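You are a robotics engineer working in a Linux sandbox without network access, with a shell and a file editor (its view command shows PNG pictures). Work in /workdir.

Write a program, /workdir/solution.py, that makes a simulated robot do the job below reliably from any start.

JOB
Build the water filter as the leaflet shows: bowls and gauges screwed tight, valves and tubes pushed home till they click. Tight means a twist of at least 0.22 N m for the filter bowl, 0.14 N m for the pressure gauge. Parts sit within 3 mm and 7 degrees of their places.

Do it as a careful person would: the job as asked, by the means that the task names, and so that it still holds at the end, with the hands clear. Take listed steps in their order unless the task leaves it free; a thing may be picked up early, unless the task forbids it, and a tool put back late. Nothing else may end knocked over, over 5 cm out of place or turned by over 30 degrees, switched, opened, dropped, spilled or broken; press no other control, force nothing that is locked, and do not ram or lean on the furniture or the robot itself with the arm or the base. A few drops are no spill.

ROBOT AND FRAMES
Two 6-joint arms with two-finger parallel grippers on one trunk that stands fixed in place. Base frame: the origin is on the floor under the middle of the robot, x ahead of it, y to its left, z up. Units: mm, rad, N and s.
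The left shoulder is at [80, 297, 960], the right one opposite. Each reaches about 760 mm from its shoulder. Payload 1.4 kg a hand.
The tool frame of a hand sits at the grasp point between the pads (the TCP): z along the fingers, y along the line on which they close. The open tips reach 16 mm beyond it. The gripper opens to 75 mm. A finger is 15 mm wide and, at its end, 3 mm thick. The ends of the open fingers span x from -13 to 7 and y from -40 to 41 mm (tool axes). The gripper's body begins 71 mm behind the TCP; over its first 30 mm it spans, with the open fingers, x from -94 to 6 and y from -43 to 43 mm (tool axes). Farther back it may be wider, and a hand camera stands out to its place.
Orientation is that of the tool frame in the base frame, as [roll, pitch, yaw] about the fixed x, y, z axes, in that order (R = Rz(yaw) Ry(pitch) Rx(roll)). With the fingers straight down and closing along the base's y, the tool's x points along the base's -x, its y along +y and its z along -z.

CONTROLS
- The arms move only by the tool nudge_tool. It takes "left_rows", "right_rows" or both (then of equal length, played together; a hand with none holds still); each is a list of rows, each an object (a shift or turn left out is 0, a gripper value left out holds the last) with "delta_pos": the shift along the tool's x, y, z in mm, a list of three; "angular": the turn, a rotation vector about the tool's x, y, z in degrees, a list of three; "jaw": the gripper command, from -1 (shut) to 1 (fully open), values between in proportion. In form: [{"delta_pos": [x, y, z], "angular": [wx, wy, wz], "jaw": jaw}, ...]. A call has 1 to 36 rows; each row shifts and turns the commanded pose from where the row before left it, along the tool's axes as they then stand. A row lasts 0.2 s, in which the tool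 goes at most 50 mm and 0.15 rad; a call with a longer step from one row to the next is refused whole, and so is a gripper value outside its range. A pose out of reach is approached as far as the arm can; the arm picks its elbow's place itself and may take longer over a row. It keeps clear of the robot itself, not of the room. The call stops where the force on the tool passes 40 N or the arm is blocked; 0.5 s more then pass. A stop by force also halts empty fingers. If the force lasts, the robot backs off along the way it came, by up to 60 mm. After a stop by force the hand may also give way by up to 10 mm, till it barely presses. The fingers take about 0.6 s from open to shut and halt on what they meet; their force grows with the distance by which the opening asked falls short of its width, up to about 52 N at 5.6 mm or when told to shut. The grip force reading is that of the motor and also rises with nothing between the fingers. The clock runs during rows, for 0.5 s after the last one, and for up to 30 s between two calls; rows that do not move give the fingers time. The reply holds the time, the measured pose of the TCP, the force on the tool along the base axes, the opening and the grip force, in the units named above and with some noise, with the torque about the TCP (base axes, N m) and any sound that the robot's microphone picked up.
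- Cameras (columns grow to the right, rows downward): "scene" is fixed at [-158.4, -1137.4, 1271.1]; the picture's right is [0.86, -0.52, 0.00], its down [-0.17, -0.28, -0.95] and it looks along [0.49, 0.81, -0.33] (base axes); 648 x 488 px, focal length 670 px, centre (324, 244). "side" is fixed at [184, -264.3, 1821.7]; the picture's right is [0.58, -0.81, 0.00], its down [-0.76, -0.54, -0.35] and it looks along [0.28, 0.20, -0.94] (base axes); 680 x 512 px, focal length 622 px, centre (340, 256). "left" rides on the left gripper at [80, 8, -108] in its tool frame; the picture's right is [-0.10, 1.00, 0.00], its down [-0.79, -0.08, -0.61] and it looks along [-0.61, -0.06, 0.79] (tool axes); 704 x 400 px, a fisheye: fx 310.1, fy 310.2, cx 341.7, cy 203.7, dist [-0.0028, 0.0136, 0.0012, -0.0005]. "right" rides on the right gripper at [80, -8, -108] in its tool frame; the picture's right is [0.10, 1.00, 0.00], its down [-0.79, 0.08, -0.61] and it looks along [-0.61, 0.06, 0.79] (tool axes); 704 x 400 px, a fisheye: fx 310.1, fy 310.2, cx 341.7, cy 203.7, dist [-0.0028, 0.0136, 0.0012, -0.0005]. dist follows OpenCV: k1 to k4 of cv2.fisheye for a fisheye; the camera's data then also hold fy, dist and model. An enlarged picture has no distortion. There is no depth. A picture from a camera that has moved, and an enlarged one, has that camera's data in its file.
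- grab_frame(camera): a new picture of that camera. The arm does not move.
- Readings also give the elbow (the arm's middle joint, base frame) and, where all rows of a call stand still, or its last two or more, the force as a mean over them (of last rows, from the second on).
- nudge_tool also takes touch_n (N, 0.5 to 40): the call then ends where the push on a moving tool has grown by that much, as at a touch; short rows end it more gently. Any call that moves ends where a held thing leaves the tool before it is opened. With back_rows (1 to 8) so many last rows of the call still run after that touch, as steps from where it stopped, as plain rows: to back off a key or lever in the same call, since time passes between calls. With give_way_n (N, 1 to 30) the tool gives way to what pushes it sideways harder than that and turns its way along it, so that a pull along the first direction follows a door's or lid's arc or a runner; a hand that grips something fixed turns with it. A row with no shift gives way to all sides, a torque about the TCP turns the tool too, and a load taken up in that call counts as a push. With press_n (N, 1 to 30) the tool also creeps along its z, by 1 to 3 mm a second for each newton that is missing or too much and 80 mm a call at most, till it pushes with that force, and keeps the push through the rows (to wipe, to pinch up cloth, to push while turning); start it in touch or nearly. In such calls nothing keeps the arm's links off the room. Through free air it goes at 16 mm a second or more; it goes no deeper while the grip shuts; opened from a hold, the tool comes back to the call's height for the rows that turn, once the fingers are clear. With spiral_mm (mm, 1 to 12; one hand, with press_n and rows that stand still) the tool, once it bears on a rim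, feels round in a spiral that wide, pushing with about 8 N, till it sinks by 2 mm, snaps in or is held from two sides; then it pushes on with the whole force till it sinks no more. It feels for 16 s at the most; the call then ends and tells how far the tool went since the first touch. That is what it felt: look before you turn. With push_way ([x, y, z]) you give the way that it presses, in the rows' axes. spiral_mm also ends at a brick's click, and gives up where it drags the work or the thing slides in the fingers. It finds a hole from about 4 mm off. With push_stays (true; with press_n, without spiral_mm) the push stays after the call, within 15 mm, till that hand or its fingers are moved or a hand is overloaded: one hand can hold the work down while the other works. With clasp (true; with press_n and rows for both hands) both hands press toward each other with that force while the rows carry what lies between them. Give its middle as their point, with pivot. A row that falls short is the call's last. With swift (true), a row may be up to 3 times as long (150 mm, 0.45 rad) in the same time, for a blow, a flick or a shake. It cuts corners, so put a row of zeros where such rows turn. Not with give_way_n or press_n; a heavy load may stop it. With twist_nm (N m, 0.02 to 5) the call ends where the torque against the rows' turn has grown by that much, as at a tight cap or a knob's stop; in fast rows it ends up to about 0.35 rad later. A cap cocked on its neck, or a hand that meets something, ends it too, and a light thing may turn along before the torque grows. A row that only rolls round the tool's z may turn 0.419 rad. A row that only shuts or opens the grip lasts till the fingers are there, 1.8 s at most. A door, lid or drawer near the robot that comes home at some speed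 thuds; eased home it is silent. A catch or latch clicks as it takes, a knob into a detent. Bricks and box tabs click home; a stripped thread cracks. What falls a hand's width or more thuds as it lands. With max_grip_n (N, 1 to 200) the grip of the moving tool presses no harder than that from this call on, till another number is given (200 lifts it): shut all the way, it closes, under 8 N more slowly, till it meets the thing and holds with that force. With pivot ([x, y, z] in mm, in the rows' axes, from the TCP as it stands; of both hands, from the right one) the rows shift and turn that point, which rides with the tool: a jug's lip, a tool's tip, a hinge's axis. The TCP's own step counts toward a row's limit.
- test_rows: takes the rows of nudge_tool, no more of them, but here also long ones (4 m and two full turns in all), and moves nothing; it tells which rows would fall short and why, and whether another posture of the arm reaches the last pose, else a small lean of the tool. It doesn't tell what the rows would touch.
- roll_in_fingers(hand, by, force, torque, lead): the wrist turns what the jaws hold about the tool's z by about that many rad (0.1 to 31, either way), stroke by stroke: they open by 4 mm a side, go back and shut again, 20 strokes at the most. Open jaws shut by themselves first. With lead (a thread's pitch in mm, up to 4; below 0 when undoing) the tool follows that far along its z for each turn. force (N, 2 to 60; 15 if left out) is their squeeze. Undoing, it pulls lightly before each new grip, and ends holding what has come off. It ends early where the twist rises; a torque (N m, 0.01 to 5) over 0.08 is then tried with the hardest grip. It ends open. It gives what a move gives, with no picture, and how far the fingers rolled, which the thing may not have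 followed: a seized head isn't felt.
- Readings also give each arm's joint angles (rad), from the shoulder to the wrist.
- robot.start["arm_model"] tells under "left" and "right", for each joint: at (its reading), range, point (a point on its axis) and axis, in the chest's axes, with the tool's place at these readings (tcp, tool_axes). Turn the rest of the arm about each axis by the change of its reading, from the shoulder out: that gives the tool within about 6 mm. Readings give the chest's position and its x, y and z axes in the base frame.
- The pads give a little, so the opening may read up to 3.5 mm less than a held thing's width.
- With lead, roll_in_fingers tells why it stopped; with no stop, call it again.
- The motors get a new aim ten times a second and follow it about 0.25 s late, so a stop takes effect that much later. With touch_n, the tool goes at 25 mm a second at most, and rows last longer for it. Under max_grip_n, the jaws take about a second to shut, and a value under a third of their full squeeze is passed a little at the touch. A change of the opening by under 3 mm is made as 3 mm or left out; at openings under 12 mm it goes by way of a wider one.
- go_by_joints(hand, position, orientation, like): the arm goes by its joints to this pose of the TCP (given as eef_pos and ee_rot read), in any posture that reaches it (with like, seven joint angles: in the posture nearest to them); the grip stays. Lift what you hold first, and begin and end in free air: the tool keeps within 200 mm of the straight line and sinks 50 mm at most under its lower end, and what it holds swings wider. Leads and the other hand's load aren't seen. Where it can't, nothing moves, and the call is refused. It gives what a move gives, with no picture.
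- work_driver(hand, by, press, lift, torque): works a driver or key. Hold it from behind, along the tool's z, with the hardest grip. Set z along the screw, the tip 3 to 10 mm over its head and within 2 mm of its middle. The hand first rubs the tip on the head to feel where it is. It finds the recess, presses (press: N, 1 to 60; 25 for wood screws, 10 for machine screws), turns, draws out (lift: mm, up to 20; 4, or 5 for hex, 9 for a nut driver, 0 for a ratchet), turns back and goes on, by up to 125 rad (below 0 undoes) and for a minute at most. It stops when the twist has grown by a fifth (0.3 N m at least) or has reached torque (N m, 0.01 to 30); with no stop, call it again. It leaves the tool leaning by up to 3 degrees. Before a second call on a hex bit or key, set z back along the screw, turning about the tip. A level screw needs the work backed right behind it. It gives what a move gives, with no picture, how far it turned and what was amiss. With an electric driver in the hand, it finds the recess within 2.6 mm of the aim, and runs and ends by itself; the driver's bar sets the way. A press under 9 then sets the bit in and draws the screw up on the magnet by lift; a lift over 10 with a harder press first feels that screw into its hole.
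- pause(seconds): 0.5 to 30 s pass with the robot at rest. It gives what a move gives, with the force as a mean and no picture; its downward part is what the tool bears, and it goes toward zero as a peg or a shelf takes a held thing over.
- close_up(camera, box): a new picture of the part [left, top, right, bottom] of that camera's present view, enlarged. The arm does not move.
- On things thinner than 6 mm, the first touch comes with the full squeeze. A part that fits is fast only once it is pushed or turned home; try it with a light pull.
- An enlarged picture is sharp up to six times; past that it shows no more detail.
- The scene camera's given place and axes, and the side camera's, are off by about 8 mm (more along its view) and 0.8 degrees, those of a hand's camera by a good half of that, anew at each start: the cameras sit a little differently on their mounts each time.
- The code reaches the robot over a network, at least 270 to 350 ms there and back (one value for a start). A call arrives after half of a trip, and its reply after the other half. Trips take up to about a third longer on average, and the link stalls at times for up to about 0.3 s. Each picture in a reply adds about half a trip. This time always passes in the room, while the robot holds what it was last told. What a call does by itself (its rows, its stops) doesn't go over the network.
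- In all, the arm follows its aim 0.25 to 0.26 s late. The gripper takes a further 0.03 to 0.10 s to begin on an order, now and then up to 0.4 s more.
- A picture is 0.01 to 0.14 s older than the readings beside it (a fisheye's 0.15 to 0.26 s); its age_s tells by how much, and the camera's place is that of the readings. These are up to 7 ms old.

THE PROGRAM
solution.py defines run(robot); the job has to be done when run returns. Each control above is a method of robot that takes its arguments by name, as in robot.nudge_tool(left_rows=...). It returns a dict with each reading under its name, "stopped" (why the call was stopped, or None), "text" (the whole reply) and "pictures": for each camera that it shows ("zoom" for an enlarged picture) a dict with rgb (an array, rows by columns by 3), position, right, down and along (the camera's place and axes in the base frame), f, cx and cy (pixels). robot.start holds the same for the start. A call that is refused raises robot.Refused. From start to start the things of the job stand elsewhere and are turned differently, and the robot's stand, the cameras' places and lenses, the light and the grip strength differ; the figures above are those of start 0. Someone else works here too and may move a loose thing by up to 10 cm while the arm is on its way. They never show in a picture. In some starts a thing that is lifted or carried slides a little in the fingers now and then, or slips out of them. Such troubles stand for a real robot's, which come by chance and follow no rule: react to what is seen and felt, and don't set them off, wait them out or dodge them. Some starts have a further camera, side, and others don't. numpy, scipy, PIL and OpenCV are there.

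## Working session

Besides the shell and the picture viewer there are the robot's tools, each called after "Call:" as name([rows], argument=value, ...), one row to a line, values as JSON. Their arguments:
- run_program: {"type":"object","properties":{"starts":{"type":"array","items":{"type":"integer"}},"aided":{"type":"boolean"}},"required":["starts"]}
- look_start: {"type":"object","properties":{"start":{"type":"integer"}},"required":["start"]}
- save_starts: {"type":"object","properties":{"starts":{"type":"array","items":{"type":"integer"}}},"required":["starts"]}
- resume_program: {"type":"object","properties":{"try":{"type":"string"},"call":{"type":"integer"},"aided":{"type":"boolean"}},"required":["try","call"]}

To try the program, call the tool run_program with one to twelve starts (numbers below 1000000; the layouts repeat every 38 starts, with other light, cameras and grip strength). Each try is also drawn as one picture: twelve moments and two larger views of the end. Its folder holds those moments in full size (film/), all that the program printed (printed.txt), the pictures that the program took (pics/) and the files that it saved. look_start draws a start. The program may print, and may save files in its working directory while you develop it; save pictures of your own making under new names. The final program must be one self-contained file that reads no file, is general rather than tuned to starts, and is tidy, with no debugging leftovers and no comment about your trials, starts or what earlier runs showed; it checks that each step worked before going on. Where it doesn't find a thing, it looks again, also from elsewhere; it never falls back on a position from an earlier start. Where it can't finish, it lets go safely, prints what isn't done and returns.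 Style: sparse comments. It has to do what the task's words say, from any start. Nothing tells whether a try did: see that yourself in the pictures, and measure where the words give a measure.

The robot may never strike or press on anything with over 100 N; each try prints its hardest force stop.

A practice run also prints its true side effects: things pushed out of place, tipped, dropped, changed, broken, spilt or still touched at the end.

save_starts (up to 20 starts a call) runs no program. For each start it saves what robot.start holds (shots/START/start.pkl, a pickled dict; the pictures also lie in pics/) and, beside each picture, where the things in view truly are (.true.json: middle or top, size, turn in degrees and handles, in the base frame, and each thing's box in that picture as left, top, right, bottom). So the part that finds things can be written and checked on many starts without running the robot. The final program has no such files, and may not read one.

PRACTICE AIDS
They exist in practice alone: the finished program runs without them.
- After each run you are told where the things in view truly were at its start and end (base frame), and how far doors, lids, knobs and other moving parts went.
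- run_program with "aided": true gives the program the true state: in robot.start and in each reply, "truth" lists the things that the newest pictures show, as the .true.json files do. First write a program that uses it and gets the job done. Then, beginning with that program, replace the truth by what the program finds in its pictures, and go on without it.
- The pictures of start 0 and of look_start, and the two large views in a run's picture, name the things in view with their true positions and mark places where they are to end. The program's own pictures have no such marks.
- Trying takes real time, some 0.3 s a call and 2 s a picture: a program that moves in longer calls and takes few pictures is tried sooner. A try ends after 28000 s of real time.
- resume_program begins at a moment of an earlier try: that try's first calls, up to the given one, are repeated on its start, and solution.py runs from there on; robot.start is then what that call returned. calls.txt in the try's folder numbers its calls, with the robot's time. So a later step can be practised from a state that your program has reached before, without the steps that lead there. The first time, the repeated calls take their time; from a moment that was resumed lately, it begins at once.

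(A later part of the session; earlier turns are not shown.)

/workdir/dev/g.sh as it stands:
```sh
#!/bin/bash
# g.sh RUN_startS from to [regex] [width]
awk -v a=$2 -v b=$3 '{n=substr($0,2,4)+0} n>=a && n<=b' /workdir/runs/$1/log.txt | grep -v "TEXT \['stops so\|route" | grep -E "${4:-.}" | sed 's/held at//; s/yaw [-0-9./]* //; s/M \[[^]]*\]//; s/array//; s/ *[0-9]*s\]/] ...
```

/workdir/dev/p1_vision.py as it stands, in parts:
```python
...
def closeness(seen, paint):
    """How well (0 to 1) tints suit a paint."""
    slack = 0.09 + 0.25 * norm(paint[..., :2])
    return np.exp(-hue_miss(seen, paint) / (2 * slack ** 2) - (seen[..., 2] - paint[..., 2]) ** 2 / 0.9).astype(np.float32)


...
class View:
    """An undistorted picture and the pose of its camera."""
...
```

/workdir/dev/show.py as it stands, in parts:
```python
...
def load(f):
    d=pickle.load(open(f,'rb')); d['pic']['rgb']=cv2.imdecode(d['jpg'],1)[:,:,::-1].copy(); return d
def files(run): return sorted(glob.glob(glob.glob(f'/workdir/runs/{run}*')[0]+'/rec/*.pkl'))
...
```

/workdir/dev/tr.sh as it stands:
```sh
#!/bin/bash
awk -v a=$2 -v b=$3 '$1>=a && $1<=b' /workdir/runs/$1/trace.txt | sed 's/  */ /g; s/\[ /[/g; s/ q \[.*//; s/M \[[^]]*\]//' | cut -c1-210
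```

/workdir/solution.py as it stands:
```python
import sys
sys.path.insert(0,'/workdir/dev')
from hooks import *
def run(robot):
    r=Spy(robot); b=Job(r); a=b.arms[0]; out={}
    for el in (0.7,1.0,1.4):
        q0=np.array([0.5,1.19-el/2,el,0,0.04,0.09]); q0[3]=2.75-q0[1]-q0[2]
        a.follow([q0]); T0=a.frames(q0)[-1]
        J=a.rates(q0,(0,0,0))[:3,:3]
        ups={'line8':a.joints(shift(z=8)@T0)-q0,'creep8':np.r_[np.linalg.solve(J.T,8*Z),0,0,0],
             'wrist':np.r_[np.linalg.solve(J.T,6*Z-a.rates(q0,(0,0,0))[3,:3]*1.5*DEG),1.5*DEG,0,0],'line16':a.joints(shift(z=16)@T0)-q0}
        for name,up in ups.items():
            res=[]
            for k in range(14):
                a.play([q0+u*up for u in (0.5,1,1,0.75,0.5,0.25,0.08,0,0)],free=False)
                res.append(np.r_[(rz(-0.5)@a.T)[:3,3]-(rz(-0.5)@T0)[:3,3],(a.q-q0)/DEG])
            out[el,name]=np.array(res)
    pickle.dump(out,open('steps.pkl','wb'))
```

View /tmp/m.png

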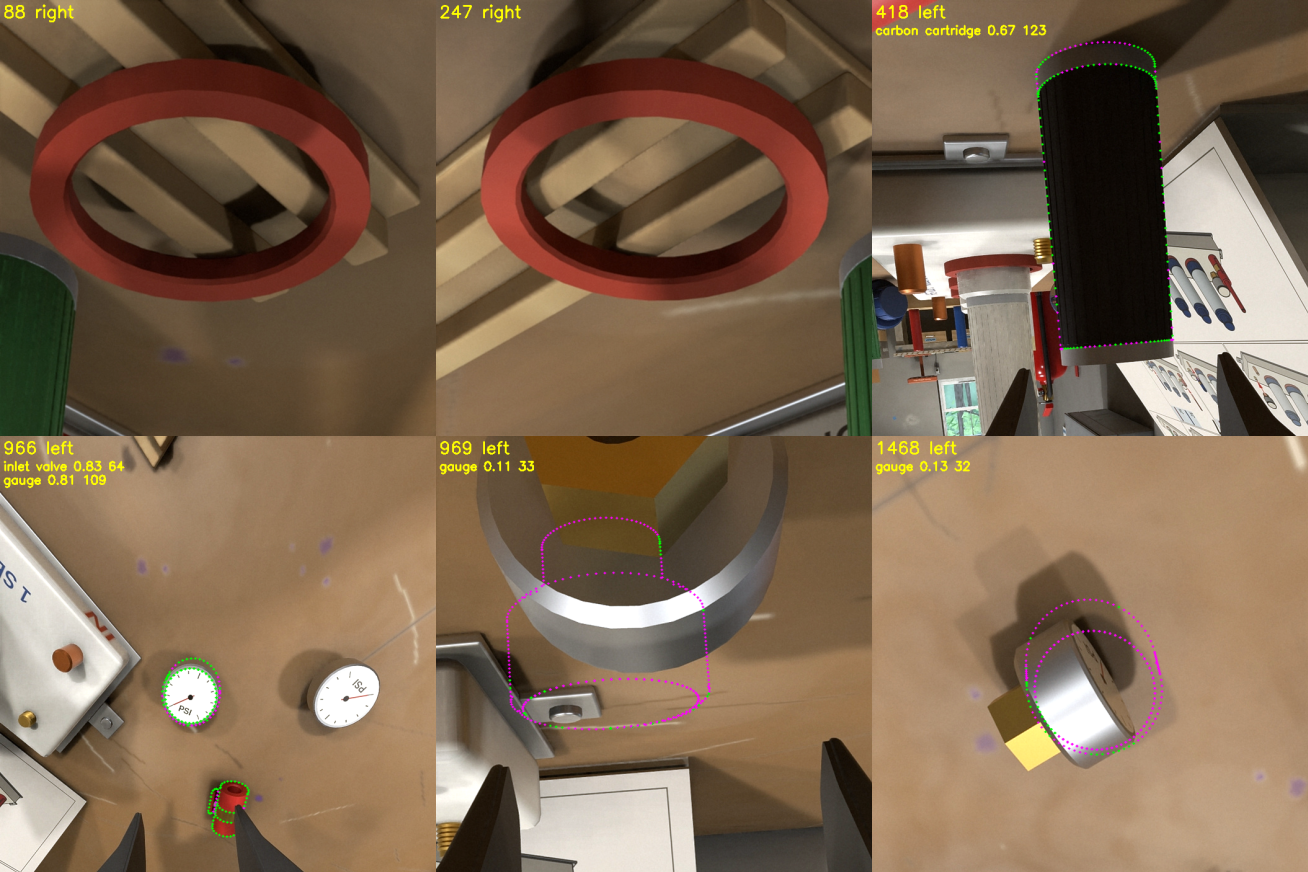

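```bash
cd /workdir; for s in 40 45 46 48; do grep -H "TROUBLE" runs/049_start$s/log.txt | sed 's/runs.049_start//; s/.log.txt//; s/ *[0-9]*s\]/]/'; done; for x in "45 slipped" "46 slipped"; do set -- $x; for n in $(grep "TROUBLE.*$2" runs/049_start$1/log.txt | cut -c2-5); do echo "-- $1 $n"; dev/g.sh 049_start$1 $((n-25)) $((n+1)) "plan|grip F|see_held|STOP|TEXT"; dev/tr.sh 049_start$1 $((n-3)) $n; done; done
```

```text
40:[ 752] TROUBLE Trouble the gauge is not as it was
40:[1195] TROUBLE Trouble the gauge does not go in
40:[1239] TROUBLE Trouble the hand is held back
45:[ 646] TROUBLE Trouble the bowl slipped out of the fingers
46:[ 682] TROUBLE Trouble the part could not be lined up
46:[ 884] TROUBLE Trouble the bowl slipped out of the fingers
46:[1442] TROUBLE Trouble the gauge slipped out of the fingers
46:[1554] TROUBLE Trouble no gauge can be taken
46:[1664] TROUBLE Abort 
48:[ 679] TROUBLE Trouble the hand is held back
48:[ 701] TROUBLE Trouble the bowl does not come up
48:[ 885] TROUBLE Trouble the hand was stopped while turning the bowl
-- 45 646
[ 629] plan bowl at [-114. 321. 27.] c3.6 left h124 t70 0 seat 0.4s
[ 642] grip F [-1.9 -0.3 0.3] gap 33.0 grip 49.9
[ 645] see_held 0.847457627118644 [-111.8 255. 55.1] lean [-1.5 57.3] err [-1.5 -1.5 -0.1] tilt 91.1/91
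[ 645] see_held 0.8403361344537815 [-111.8 255.1 55.1] lean [-1.5 57.3] err [-1.5 -1.5 -0. ] tilt 91.1/91
[ 646] STOP nudge_tool stopped in row 6 (left hand): the held thing left the tool
643 l follow<line<lift 7 at [-114.3 381.8 59.1] moved [-1.9 -0.7 26.8 -0.1 0.5 -0.1] short [-0.1 0.5 3.5 -0. 0.1 0.1] F [3. 0.3 -3. ]  gap 33.0 grip 49.5 room 25.0
646 l follow<travel<bring 34 at [-76.4 336.2 96.7] moved [37.8 -44.8 37.8 1.3 -19.7 -21.3] short [81.7 -331.9 177.1 18.8 -99.8 -92.6] F [0.8 -0.1 -0.8]  gap 0.0 grip 39.1 room 25.0
-- 46 884
[ 860] see_held 0.4713375796178344 [ 16.9 -250.9 50.9] lean [ 56.4 -10.3] err [ 1.4 -1.3 2. ] tilt 90.8/92
[ 860] see_held 0.46835443037974683 [ 16.9 -250.9 50.9] lean [ 56.3 -10.6] err [ 1.3 -1.6 2.1] tilt 90.8/92
[ 864] see_held 0.6453900709219859 [-146.6 261.9 54.9] lean [28.9 49.4] err [0.4 0.6 3.9] tilt 92.8/95
[ 864] see_held 0.6453900709219859 [-146.6 262. 54.9] lean [28.8 49.4] err [0.4 0.8 3.6] tilt 93.0/95
[ 869] plan bowl at [-113. 323. 27.] c3.6 left h124 t70 330 seat 0.5s
[ 883] grip F [-4.4 0.1 2.8] gap 33.1 grip 58.0
[ 884] STOP nudge_tool stopped in row 7 (left hand): the held thing left the tool
881 l follow<line<settle 4 at [-85.3 381.1 33.1] moved [2.4 -7.7 -11.4 -0.1 -0. -0.1] short [0.7 0.6 -2.4 0.5 0.1 0.4] F [-3.8 -0.8 3.4]  gap 47.9 grip 0.1 room 16.3
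882 l grip<take<place 1 at [-85.1 380.6 32.9] moved [0.2 -0.6 -0.2 0. 0.1 0.1] short [0.6 1.2 -1.9 0.3 -0. 0.3] F [-3.9 -0.3 2.6]  gap 33.1 grip 58.2 room 19.9
883 l grip<take<place 2 at [-85.1 380.6 32.9] moved [0. 0. 0. 0. 0. 0.] short [0.6 1. -1.8 0.3 -0. 0.3] F [-4.4 0.1 2.8]  gap 33.1 grip 58.0 room 19.9
884 l follow<line<lift 7 at [-87.5 380. 58.9] moved [-2.4 -0.5 26. 0. 0.9 -0. ] short [0.1 -0. 3.5 -0.2 -0.3 -0. ] F [1.5 0.9 0.1]  gap 0.0 grip 42.4 room 25.0
-- 46 1442
[1418] see_held 0.8571428571428571 [-90.6 270.1 27.5] lean [1.3 0. ] err [1.8 0.1 0.5] tilt 1.3/1
[1418] see_held 0.8531746031746031 [-90.5 270.1 27.4] lean [1.3 0.1] err [1.9 0.1 0.4] tilt 1.3/1
[1423] plan gauge at [-92. 270. 16.] c3.1 right h26 t50 285 seat 0.4s
[1439] grip F [-2.5 -0.7 2.2] gap 38.5 grip 58.3
[1441] see_held 0.0 [-93.4 266.5 22.4] lean [1.4 0.9] err [ 0. -0.2 16.4] tilt 1.7/1
[1441] see_held 0.6708860759493671 [-91.9 267.2 6. ] lean [-0.2 1.2] err [ 1. 0.6 -0. ] tilt 1.3/1
[1442] STOP nudge_tool stopped in row 18 (right hand): the held thing left the tool
[1442] TEXT ['heard: thud'] {'heard': 'thud'}
1439 r grip<take<place 2 at [-96.5 269.5 32. ] moved [0. 0. 0. 0. 0. 0.] short [-1.6 -0.7 -1.1 -0.4 0.4 0.5] F [-2.5 -0.7 2.2]  gap 38.5 grip 58.3 room 25.0
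1440 r follow<line<lift 7 at [-98.1 266.4 54.8] moved [-1.6 -3.1 22.9 -0.9 0.7 -0.1] short [0.8 2.1 6.4 0.5 -0.4 0.1] F [-0.8 -1.4 -4. ]  gap 37.8 grip 57.5 room 25.0
1442 r follow<travel<bring 32 at [50.7 -9.4 243.5] moved [149. -275.8 189.4 -11.1 -4.8 18.4] short [-25.8 -143.4 -139.5 9.5 9.8 27. ] F [2. 0.3 0.6]  gap 0.0 grip 44.1 room 25.0
```

```bash
cd /workdir; dev/g.sh 049_start40 1020 1240 "plan|see_held|lower|hover|TROUB" 130 | head -64
```

```text
[1020] see_held 0.6236559139784946 [ 30. 148.7 47.6] lean [-0.1 -0.4] err [ 1. -1.4 -0.4] tilt 0.4/0
[1030] hover 10 calls tol 0.8 left [ 0.4 -2.2 0.2] el 1.14
[1031] lower to 3.0 got [-0.1 -2.4 8.8] F [-1. -0.4 0.8] gap 38.8 grip 57.2
[1033] see_held 0.5929824561403508 [ 29.9 146.1 38.9] lean [ 0.4 -0.2] err [ 1. -1.9 -1.1] tilt 0.4/0
[1036] see_held 0.579136690647482 [ 28.5 147. 46.1] lean [ 1. -0.2] err [ 0.8 -1. -0.9] tilt 1.0/1
[1043] hover 7 calls tol 0.8 left [-0.1 0.4 0.7] el 1.12
[1044] lower to 3.0 got [-1.1 -0.7 8.9] F [-9.2 2.3 8.5] gap 38.8 grip 57.1
[1046] see_held 0.604982206405694 [ 28.7 148. 40. ] lean [2.1 0.4] err [ 0.3 -1.9 -1. ] tilt 2.1/2
[1049] see_held 0.575 [ 28.5 149.3 46.7] lean [0.3 0.3] err [ 0.6 -1.7 -0.3] tilt 0.5/0
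[1059] hover 10 calls tol 0.8 left [-0.6 -1.2 -0.6] el 1.15
[1060] lower to 3.0 got [-1.5 -1.4 9.3] F [-8.4 1.1 6.1] gap 38.8 grip 56.9
[1062] see_held 0.6321428571428571 [ 28.1 145.1 40.3] lean [0.7 0.2] err [ 1.3 -0.9 -0.7] tilt 0.7/0
[1066] see_held 0.5833333333333334 [ 29.6 146.2 48.7] lean [0.7 0.3] err [ 0.8 -0.8 -0.3] tilt 0.7/0
[1071] hover 5 calls tol 0.8 left [ 0.1 -0.3 0.4] el 1.11
[1072] lower to 3.0 got [ 0.1 -1.8 8.8] F [-6.5 0.3 6.5] gap 38.8 grip 57.2
[1075] see_held 0.5609756097560976 [ 30.3 149.3 40. ] lean [1.7 0.9] err [ 0.8 -1.4 -1. ] tilt 1.9/1
[1078] see_held 0.6079734219269103 [ 30.6 149.3 57.5] lean [-0.2 0.4] err [ 1.5 -0.6 -0.5] tilt 0.4/1
[1078] see_held 0.5993377483443708 [ 30.6 149.3 57.5] lean [-0.2 0.4] err [ 1.5 -0.6 -0.5] tilt 0.4/1
[1081] see_held 0.6086956521739131 [ 28.3 147.7 47.4] lean [ 0.1 -0.1] err [ 1.3 -1.3 -0.6] tilt 0.1/1
[1084] hover 3 calls tol 0.8 left [ 0.4 -0.2 0.3] el 1.14
[1085] lower to 3.0 got [ 0.4 -0.6 8.6] F [-1.2 1.8 9.1] gap 38.8 grip 56.9
[1087] see_held 0.6142857142857143 [ 31.3 146.3 39.8] lean [ 0.3 -0. ] err [ 0.4 -1.7 -1.2] tilt 0.3/1
[1089] see_held 0.6137184115523465 [ 30.4 146.5 44.8] lean [ 0.5 -0.1] err [ 0.5 -1.6 -0.2] tilt 0.5/0
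[1096] hover 7 calls tol 0.8 left [ 0.6 -0.2 0.4] el 1.12
[1097] lower to 3.0 got [ 0.5 -1.4 8.7] F [-7.7 1.7 6.3] gap 38.8 grip 57.3
[1100] see_held 0.5851063829787234 [ 30.2 148.5 40.6] lean [1.8 0.7] err [ 0.7 -1.3 -1.4] tilt 1.9/1
[1103] see_held 0.5985663082437276 [ 29.3 149.5 46.6] lean [0.5 0.2] err [ 0.5 -1.4 -1.4] tilt 0.5/0
[1112] hover 9 calls tol 0.8 left [0.5 0.1 0.7] el 1.14
[1113] lower to 3.0 got [ 1.2 -0.2 8.5] F [-7.5 1.3 7.2] gap 38.8 grip 56.8
[1115] see_held 0.5899280575539568 [ 30.6 144.3 39.7] lean [0.8 0.1] err [ 0.8 -1.7 -1.3] tilt 0.8/1
[1121] see_held 0.5985663082437276 [ 29.2 147. 49.2] lean [1.1 0.1] err [ 1.5 -1. -0.8] tilt 1.1/1
[1131] hover 10 calls tol 0.8 left [2.9 0.1 1.7] el 1.09
[1132] lower to 3.0 got [-0.2 0.2 8.5] F [-8.4 2.5 7.5] gap 38.8 grip 56.6
[1134] see_held 0.599290780141844 [ 31.6 150.7 41.1] lean [1.8 0.1] err [ 1.2 -1.2 -0.9] tilt 1.8/1
[1137] see_held 0.6118421052631579 [ 30.3 150.2 53.4] lean [0.1 0. ] err [ 1.3 -1.8 -0.6] tilt 0.1/1
[1137] see_held 0.5597269624573379 [ 30.3 150.2 53.4] lean [0.1 0. ] err [ 1.3 -1.8 -0.6] tilt 0.1/1
[1139] see_held 0.5992779783393501 [ 29. 149.2 48.5] lean [0. 0.] err [ 1. -1.8 -1.5] tilt 0.0/1
[1149] hover 10 calls tol 0.8 left [-0.1 -1.5 -0.3] el 1.13
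[1150] lower to 3.0 got [-0.8 -0.1 8.7] F [-9. -0.6 4.4] gap 38.8 grip 56.9
[1152] see_held 0.5406360424028268 [ 30. 148.8 39.4] lean [0.6 0.1] err [ 1.2 -1.2 -1.6] tilt 0.6/0
[1154] see_held 0.5785714285714286 [ 28.6 148.8 44.3] lean [1.1 0.1] err [ 0.9 -1.1 -0.7] tilt 1.1/1
[1164] hover 10 calls tol 0.8 left [-1.3 -0.3 0.6] el 1.11
[1165] lower to 3.0 got [-1.2 -1.7 8.7] F [-8.6 2. 6.2] gap 38.8 grip 57.2
[1167] see_held 0.5683453237410072 [ 27. 145.6 39.4] lean [2.2 0.3] err [ 0.7 -2.3 -1.7] tilt 2.3/2
[1172] see_held 0.6151079136690647 [ 30.3 147.3 49.4] lean [-0.1 0.4] err [ 1.3 -1.6 -1.6] tilt 0.4/1
[1176] hover 4 calls tol 0.8 left [ 0.1 -0.5 0.5] el 1.14
[1177] lower to 3.0 got [-1.3 -0.9 8.1] F [-7.2 1.5 9.3] gap 38.8 grip 57.1
[1179] see_held 0.5698529411764706 [ 30.5 142.7 41.5] lean [1.2 0.3] err [ 0.9 -2.2 -1.5] tilt 1.2/1
[1184] see_held 0.6094890510948905 [ 31.6 147.4 47.8] lean [-0.4 0.4] err [ 0.5 -1.5 -1.2] tilt 0.5/1
[1191] hover 7 calls tol 0.8 left [ 0.7 -0.1 0.6] el 1.16
[1192] lower to 3.0 got [-0.2 -0. 8.5] F [-8.2 -0.1 5.5] gap 38.8 grip 57.6
[1194] see_held 0.5928571428571429 [ 29.8 153.2 39.2] lean [0.5 0.1] err [ 1. -1.7 -1.8] tilt 0.5/1
[1195] TROUBLE Trouble the gauge does not go in
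[1201] see_held 0.5878594249201278 [ 61.2 394.6 27.1] lean [1.3 0.4] err [ 2.6 0.7 -0.9] tilt 1.4/2
[1201] see_held 0.5917721518987342 [ 61.2 394.6 27.1] lean [1.3 0.4] err [ 2.6 0.7 -0.9] tilt 1.4/2
[1203] lower to -3.0 got [ 0.1 0.4 -2. ] F [-7.2 -2.7 5.9] gap 38.8 grip 57.0
[1208] plan gauge at [ 65. 400. 15.] c3.0 left h26 t-35 262 seat 0.4s
[1226] see_held 0.6495327102803738 [ 61.7 398.7 29.8] lean [1.8 0.4] err [-0.8 -1.2 4.8] tilt 1.8/1
[1226] see_held 0.6401869158878505 [ 61.7 398.5 29.8] lean [1.7 0.7] err [-0.7 -1.3 4.8] tilt 1.9/1
[1230] see_held 0.6837209302325581 [ 28.2 150.2 52.5] lean [-0.1 -1.8] err [ 0.1 -0.3 8.5] tilt 1.8/2
[1230] see_held 0.6883720930232559 [ 28.2 150.2 52.5] lean [-0.1 -1.8] err [ 0.1 -0.3 8.5] tilt 1.8/2
[1236] see_held 0.5209302325581395 [ 31.7 147.4 49.8] lean [-0.7 1.4] err [-0.5 0.8 8.8] tilt 1.5/2
[1239] TROUBLE Trouble the hand is held back
```

```bash
cd /workdir; grep -l "spiral" runs/*/solution.py dev/*.py bak/*/*.py 2>/dev/null | head -20; grep -l "press_n" runs/*/solution.py dev/*.py bak/*/*.py 2>/dev/null | head; grep -h -i "spiral\|first touch\|felt" runs/*/printed.txt runs/*/log.txt 2>/dev/null | cut -c1-330 | head -12
```

```text
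runs/018_start38/solution.py
runs/019_start38/solution.py
bak/dev_a/p4_arm.py
[ 220   173s]    press (10,) {'spiral_mm': 4} went [ 0.1  0.5 -3.4 -1.7 -3.3  0.2] F [ 0.7  0.1 13.4] M [ 0.17  0.36 -0.07] gap 33.4 grip 51.6 | 
[ 269   254s]    press (10,) {'spiral_mm': 4} went [  2.1  -1.  -16.4  -0.   -0.3  -0.2] F [-2.8 -1.3 11.3] M [0.14 0.26 0.16] gap 33.1 grip 50.0 | 
```

```bash
cd /workdir; grep -n -B2 -A12 "press_n" bak/dev_a/p4_arm.py | head -50; grep -h -B6 -A6 "spiral" runs/01[89]_start38/printed.txt | cut -c1-220; dev/g.sh 049_start46 1085 1200 "see_held|lower|TROUB|enter" 120 | grep -A1 lower | head -30
```

```text
181-    def press(self, force, rows=5, **options):
182-        """Pushes straight down."""
183:        stopped = self.play([self.command] * rows, press_n=force, push_way=(-self.T[2, :3]).tolist(), **options)
184-        self.command = self.q
185-        return stopped
186-
187-    def settle(self, goal, tolerance=1.0, point=(0, 0, 0), tries=7):
188-        """Corrects until that point of the tool is within the tolerance sideways and twice that in height."""
189-        tip = shift(*point)
190-        for _ in range(tries):
191-            d = between(self.T @ tip, goal @ tip)
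192-            if norm(d[:3] * [1, 1, 0.5]) < tolerance and norm(d[3:]) < 1.2 * DEG * tolerance:
193-                return
194-            if norm(d[:3]) > 5 or norm(d[3:]) > 0.8 * DEG:
195-                stopped = self.line(goal)
[1101] lower to 3.0 got [-1.1 0.2 7.5] F [-11.1 3.7 0.6] gap 38.5 grip 57.8
[1104] see_held 0.6806083650190115 [ 29.4 146.6 37.7] lean [ 1.3 -0.3] err [ 1.8 -1.5 -0.3] tilt 1.3/1
--
[1122] lower to 3.0 got [ 3.3 -1. 9.3] F [-0.6 1.5 1.9] gap 38.5 grip 57.0
[1125] see_held 0.6781609195402298 [ 33.9 147. 41. ] lean [0.1 0.3] err [ 1.9 -0.9 -0. ] tilt 0.3/1
--
[1140] lower to 3.0 got [ 3.1 -1.8 8.8] F [-4.5 3.1 6.2] gap 38.5 grip 58.0
[1143] see_held 0.6896551724137931 [ 35.5 143.5 40.9] lean [-0.8 0. ] err [ 1.3 -1.5 -0.1] tilt 0.8/2
--
[1156] lower to 3.0 got [ 1. -0.4 2.9] F [-12.8 4.3 2.3] gap 38.9 grip 58.1
[1159] see_held 0.630188679245283 [ 30.5 147.1 35.4] lean [ 0.9 -0.6] err [ 1.8 -1. -0.6] tilt 1.1/0
--
[1160] lower to 4.0 got [-0.2 -0.3 2.7] F [ 9. -2.6 1.9] gap 38.9 grip 58.0
```

```bash
cd /workdir; n=$(grep -m1 "not in its seat" runs/049_start41/log.txt | cut -c2-5); dev/g.sh 049_start41 $((n-40)) $((n+75)) "plan|grip F|see|lower|TROUB|STOP|check|entered" 140 | grep -v "see [a-fh-z]" ; n=$(grep -m1 "not in its seat" runs/049_start42/log.txt | cut -c2-5); echo; dev/g.sh 049_start42 $((n-25)) $((n+45)) "plan|grip F|see|lower|TROUB|STOP|check|entered" 140 | grep -v "see [a-fh-z]"
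```

```text
[ 116] see_held 0.9931972789115646 [10.9 79.6 55. ] lean [ 0.1 -0.1] err [ 0.9 -0.4 -1. ] tilt 0.2/0
[ 120] see_held 1.0 [10.3 78.6 55.2] lean [-0. -0.2] err [ 0.3 -0.4 -0.8] tilt 0.3/1
[ 127] see_held 0.9794520547945206 [12. 77.8 57.2] lean [-0.2 -0.3] err [ 1. -0.2 -0.8] tilt 0.3/1
[ 130] see_held 0.9726027397260274 [10.5 78.6 55.9] lean [ 0.1 -0.3] err [ 0.5 -0.4 -1.1] tilt 0.3/1
[ 136] lower to 12.0 got [-1.1 0.8 14.5] F [-8.2 3.5 3.6] gap 54.7 grip 8.3
[ 139] see_held 0.954954954954955 [11.1 79.1 45.6] lean [ 6.9 -2. ] err [ 0.5 0. -1.4] tilt 7.2/7
[ 139] entered gasket 38 calls
[ 140] lower to 7.0 got [-1.9 1.6 11.1] F [-0.9 0.3 6.3] gap 54.7 grip 8.9
[ 154] check gasket False [ 0.4 0.5 10.6 4.8 19.8 -0. ] TRUE [ 9. 80. 45.] tilt 20 want [ 8.5 80. 33. ]
[ 154] TROUBLE Trouble the gasket is not in its seat
[ 156] plan gasket at [10. 80. 43.] c13.0 left h3 t35 345 seat 0.8s
[ 159] see gauge True (([ 35.5, 203.2, 14.9]), 'err [-0.5 -0.8 -0.6] tilt 1.0/0')
[ 159] see gasket True (([ 9.4, 79.7, 43.2]), 'err [ 0.4 -0.3 -1.8] tilt 20.6/20')
[ 163] see gasket True (([ 9.8, 79.3, 43.4]), 'err [ 0.8 -0.7 -1.6] tilt 20.7/20')
[ 167] see gasket True (([10.3, 79.1, 44. ]), 'err [ 1.3 -0.9 -1. ] tilt 20.5/20')
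[ 176] grip F [ 5.9 -2.9 0.8] gap 54.7 grip 5.8
[ 183] grip F [-1.9 0.1 -0.7] gap 54.7 grip 5.1
[ 185] STOP nudge_tool stopped in row 5 (left hand): the held thing left the tool
[ 185] TROUBLE Trouble the gasket slipped out of the fingers

[ 200] see_held 0.9864864864864865 [ 9.6 -81.6 53.5] lean [-0.1 -0.2] err [ 0.6 0.4 -0.5] tilt 0.2/1
[ 207] lower to 12.0 got [-0.4 -0.4 14.7] F [-3.8 -2.2 3.7] gap 55.4 grip 7.4
[ 210] see_held 0.9824561403508771 [ 7.9 -78.9 44.3] lean [-0.3 6.7] err [-0.1 0.5 -0.7] tilt 6.7/7
[ 210] entered gasket 14 calls
[ 211] lower to 7.0 got [-0.7 0.3 10.5] F [-7.9 -2.1 2.9] gap 55.4 grip 7.8
[ 224] check gasket False [ 0.2 -0. 10.5 -15.2 -1.9 0. ] TRUE [ 8. -79. 45.] tilt 15 want [ 8.5 -80. 33. ]
[ 224] TROUBLE Trouble the gasket is not in its seat
[ 235] check gasket False [ 0.2 0.2 10. -15.1 -1.9 0. ] TRUE [ 8. -79. 45.] tilt 15 want [ 8.5 -80. 33. ]
[ 235] plan gasket at [ 9. -79. 43.] c4.5 right h3 t10 98 seat 1.2s
[ 238] see gasket True (([ 8.6, -79.2, 42.9]), 'err [ 0.6 -0.2 -2.1] tilt 15.3/15')
[ 241] see gasket True (([ 8.3, -79.2, 43.7]), 'err [ 0.3 -0.2 -1.3] tilt 15.3/15')
[ 242] see gasket True (([ 8.3, -79.2, 43.7]), 'err [ 0.3 -0.2 -1.3] tilt 15.4/15')
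[ 252] grip F [ 7.3 3.3 -0.1] gap 55.1 grip 7.9
[ 258] grip F [-4.3 -1.6 0. ] gap 54.9 grip 9.7
[ 259] STOP nudge_tool stopped in row 6 (right hand): the held thing left the tool
[ 259] TROUBLE Trouble the gasket slipped out of the fingers
[ 264] check gasket True [0. 0. 0. 0. 0. 0.] TRUE [ 8. -81. 33.] tilt 0 want [ 8.5 -80. 33. ]
[ 265] check gasket True [0. 0. 0. 0. 0. 0.] TRUE [ 8. -81. 33.] tilt 0 want [ 8.5 -80. 33. ]
[ 265] plan sediment cartridge at [-22. 442. 43.] c2.9 left h68 t40 0 seat 0.5s
```

```bash
cd /workdir; dev/tr.sh 049_start44 89 101; dev/tr.sh 049_start44 244 256; cd dev; OMP_NUM_THREADS=1 python3 - <<'E'
from hooks import *
from show import load,files
f=[f for f in files('049_start44') if int(f[-8:-4])<=418][-1]; d=load(f)
v=View(d['pic'],d['T0'],d['balance']); im=v.tint
h,w=im.shape[:2]; print(h,w,d['balance'],im[int(h*.3):int(h*.7),int(w*.47):int(w*.6)].reshape(-1,3).mean(0),im[int(h*.3):int(h*.7),int(w*.47):int(w*.6)].reshape(-1,3).std(0), closeness(im[int(h*.3):int(h*.7),int(w*.47):int(w*.6)],PAINT['dark']).mean())
E
```

```text
89 r follow<line<settle 7 at [-154.9 81.5 36.9] moved [12. 10.3 -30.9 1. -0.9 -0.2] short [-0.1 2.4 -0.1 0.6 -0.1 -0.2] F [-3.5 -4.4 2.3]  gap 69.0 grip 0.1 room 7.2
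90 r creep<hover<settle 2 at [-154.4 82.6 37.2] moved [0.5 1.1 0.2 0.1 -0.2 0.1] short [-0.7 1.5 -0.3 0.4 0. -0.3] F [-0.6 -0.5 3. ]  gap 69.0 grip 0.1 room 7.5
91 r creep<hover<settle 2 at [-156.2 82.7 36.3] moved [-1.8 0.1 -0.8 -0.1 0.1 0. ] short [-0.4 1. -0. 0.4 0.1 -0.2] F [1.5 0.9 0.6]  gap 69.0 grip 0.0 room 6.5
92 r follow<line<settle 4 at [-152.4 87.1 25.4] moved [3.8 4.4 -10.9 -0. 0.1 0.1] short [1.9 1.5 -0.9 0.5 -0.3 -0.2] F [-3.3 -2.7 2.2]  gap 69.0 grip 0.0 room 2.7
93 r grip<take<place 1 at [-153.1 89.8 25.5] moved [-0.7 2.7 0.2 0.6 0.3 0.3] short [2.7 -1.1 -0.5 -0.2 -0.6 -0.5] F [-4.6 -4.2 4.1]  gap 53.7 grip 4.0 room 1.2
94 r grip<take<place 2 at [-153.1 89.9 25.6] moved [0. 0.1 0.1 -0.1 0.1 0. ] short [1.1 0.7 -0.5 0.4 -0.3 -0.2] F [-4.2 -2.8 4.6]  gap 53.7 grip 3.5 room 1.3
95 r relax<take<place 2 at [-154.1 88.8 24.9] moved [-1. -1. -0.7 -0.2 0.1 -0. ] short [0. 1.6 0.4 0.2 -0. 0.2] F [1.6 0.7 0.2]  gap 68.7 grip 0.0 room 1.7
96 r creep<hover<settle 2 at [-154.8 88.2 24.3] moved [-0.7 -0.7 -0.6 -0.1 0.1 -0.1] short [0.9 0.9 1.8 0.3 -0.1 0.1] F [2.9 1.8 -1.9]  gap 68.7 grip 0.1 room 1.1
97 r creep<hover<settle 2 at [-153.5 87.6 25.1] moved [1.3 -0.6 0.9 0. -0.1 -0.1] short [0.6 1. 2.5 0.4 -0.2 0.1] F [-0.8 0.5 -3.8]  gap 68.7 grip 0.1 room 2.0
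98 r creep<hover<settle 2 at [-152.7 87.2 26.5] moved [0.7 -0.4 1.4 0.1 -0.2 -0. ] short [-0. 0.6 1.6 0.2 -0. 0. ] F [2.7 2.8 -2.9]  gap 68.7 grip 0.0 room 3.4
99 r grip<take<place 1 at [-153.5 86.7 26.5] moved [-0.8 -0.5 0. -0.1 -0. 0.5] short [1. 0.8 1.6 0.3 -0. -0.5] F [0.2 0.3 -0.5]  gap 51.5 grip 6.2 room 0.7
100 r grip<take<place 2 at [-153.5 86.7 26.6] moved [0. 0. 0.1 0. -0. 0. ] short [1.1 0.5 1.3 0.1 -0.2 0.1] F [0.9 0.7 -1.5]  gap 51.2 grip 4.8 room 0.6
101 r follow<line<lift 6 at [-152.9 87. 55.2] moved [0.6 0.3 28.5 -0.1 -0.1 -0.2] short [-0.7 -1. 2.7 0. 0.3 0.3] F [-1.2 -2.3 1.1]  gap 25.7 grip 0.2 room 23.0
246 r creep<hover<settle 2 at [-167.1 110.5 65.5] moved [-1.1 1. 1.2 0. -0.1 0.2] short [2.9 1.8 2.9 0.5 -1.1 -0.3] F [1.5 -0.7 -3.2]  gap 68.9 grip 0.0 room 25.0
248 r follow<line<settle 7 at [-159.2 101.6 38.4] moved [7.4 -9.3 -26.9 -0.2 -0.3 0.7] short [1.5 0.2 -2.1 -0.4 -0.2 0. ] F [-1.7 -0.9 2. ]  gap 68.9 grip 0.1 room 8.8
249 r follow<line<settle 5 at [-155.2 96.6 26.1] moved [4. -5. -12.3 -0.2 0.1 -0.3] short [1.2 -0.2 -3. 0. -0. 0.2] F [-0.6 0.1 2.7]  gap 68.9 grip 0.1 room 3.3
250 r creep<hover<settle 2 at [-154.3 95.6 25.4] moved [0.9 -1. -0.7 -0. -0.1 -0.1] short [0.2 0.8 -2.3 0. 0.1 0.3] F [-1.3 0. 3.2]  gap 68.9 grip 0.2 room 2.7
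251 r grip<take<place 1 at [-154.1 95.4 23.2] moved [0.2 -0.2 -2.2 -0.1 -0. -0.1] short [-0. 1. -0.1 0.1 0.2 0.5] F [-0.5 0.4 1.5]  gap 51.9 grip 4.5 room 0.6
252 r grip<take<place 2 at [-154.1 95.4 23.2] moved [0. 0. 0. 0. 0. 0.] short [-0.2 0.7 -0.3 0. 0.2 0.4] F [-1.2 0.7 2.1]  gap 51.7 grip 4.0 room 0.5
253 r relax<take<place 2 at [-159.4 90.1 23.4] moved [-5.3 -5.3 0.2 -1.2 1.3 0.3] short [5.3 5.1 -1.1 1.1 -1.3 -0.3] F [-1.3 2.7 3.6]  gap 68.5 grip 0.0 room -0.4
254 r follow<line<settle 3 at [-148.8 100.1 25.8] moved [10.6 10. 2.3 2.3 -2.6 -1.5] short [-4.3 -1.1 2.7 -0.2 1.1 0.6] F [2.9 2.9 -1.2]  gap 68.7 grip 0.1 room -0.3
255 r follow<line<settle 3 at [-154.7 94.8 25.1] moved [-6. -5.3 -0.6 -1.1 1.3 0.9] short [-2.1 -1. 2.2 -0.3 1. 0.4] F [4.3 4.8 -1.9]  gap 68.7 grip 0.0 room 2.5
256 r creep<hover<settle 2 at [-155.4 94. 25.5] moved [-0.7 -0.8 0.3 -0.2 0.2 0. ] short [-1.8 0. 1.8 0.1 0.7 0.4] F [0.5 2.9 -3.1]  gap 68.7 grip 0.0 room 2.7
704 704 [1.12 1.17 1.28] [ 0.24 -0.24  2.77] [0.04 0.05 0.08] 0.010442782
```

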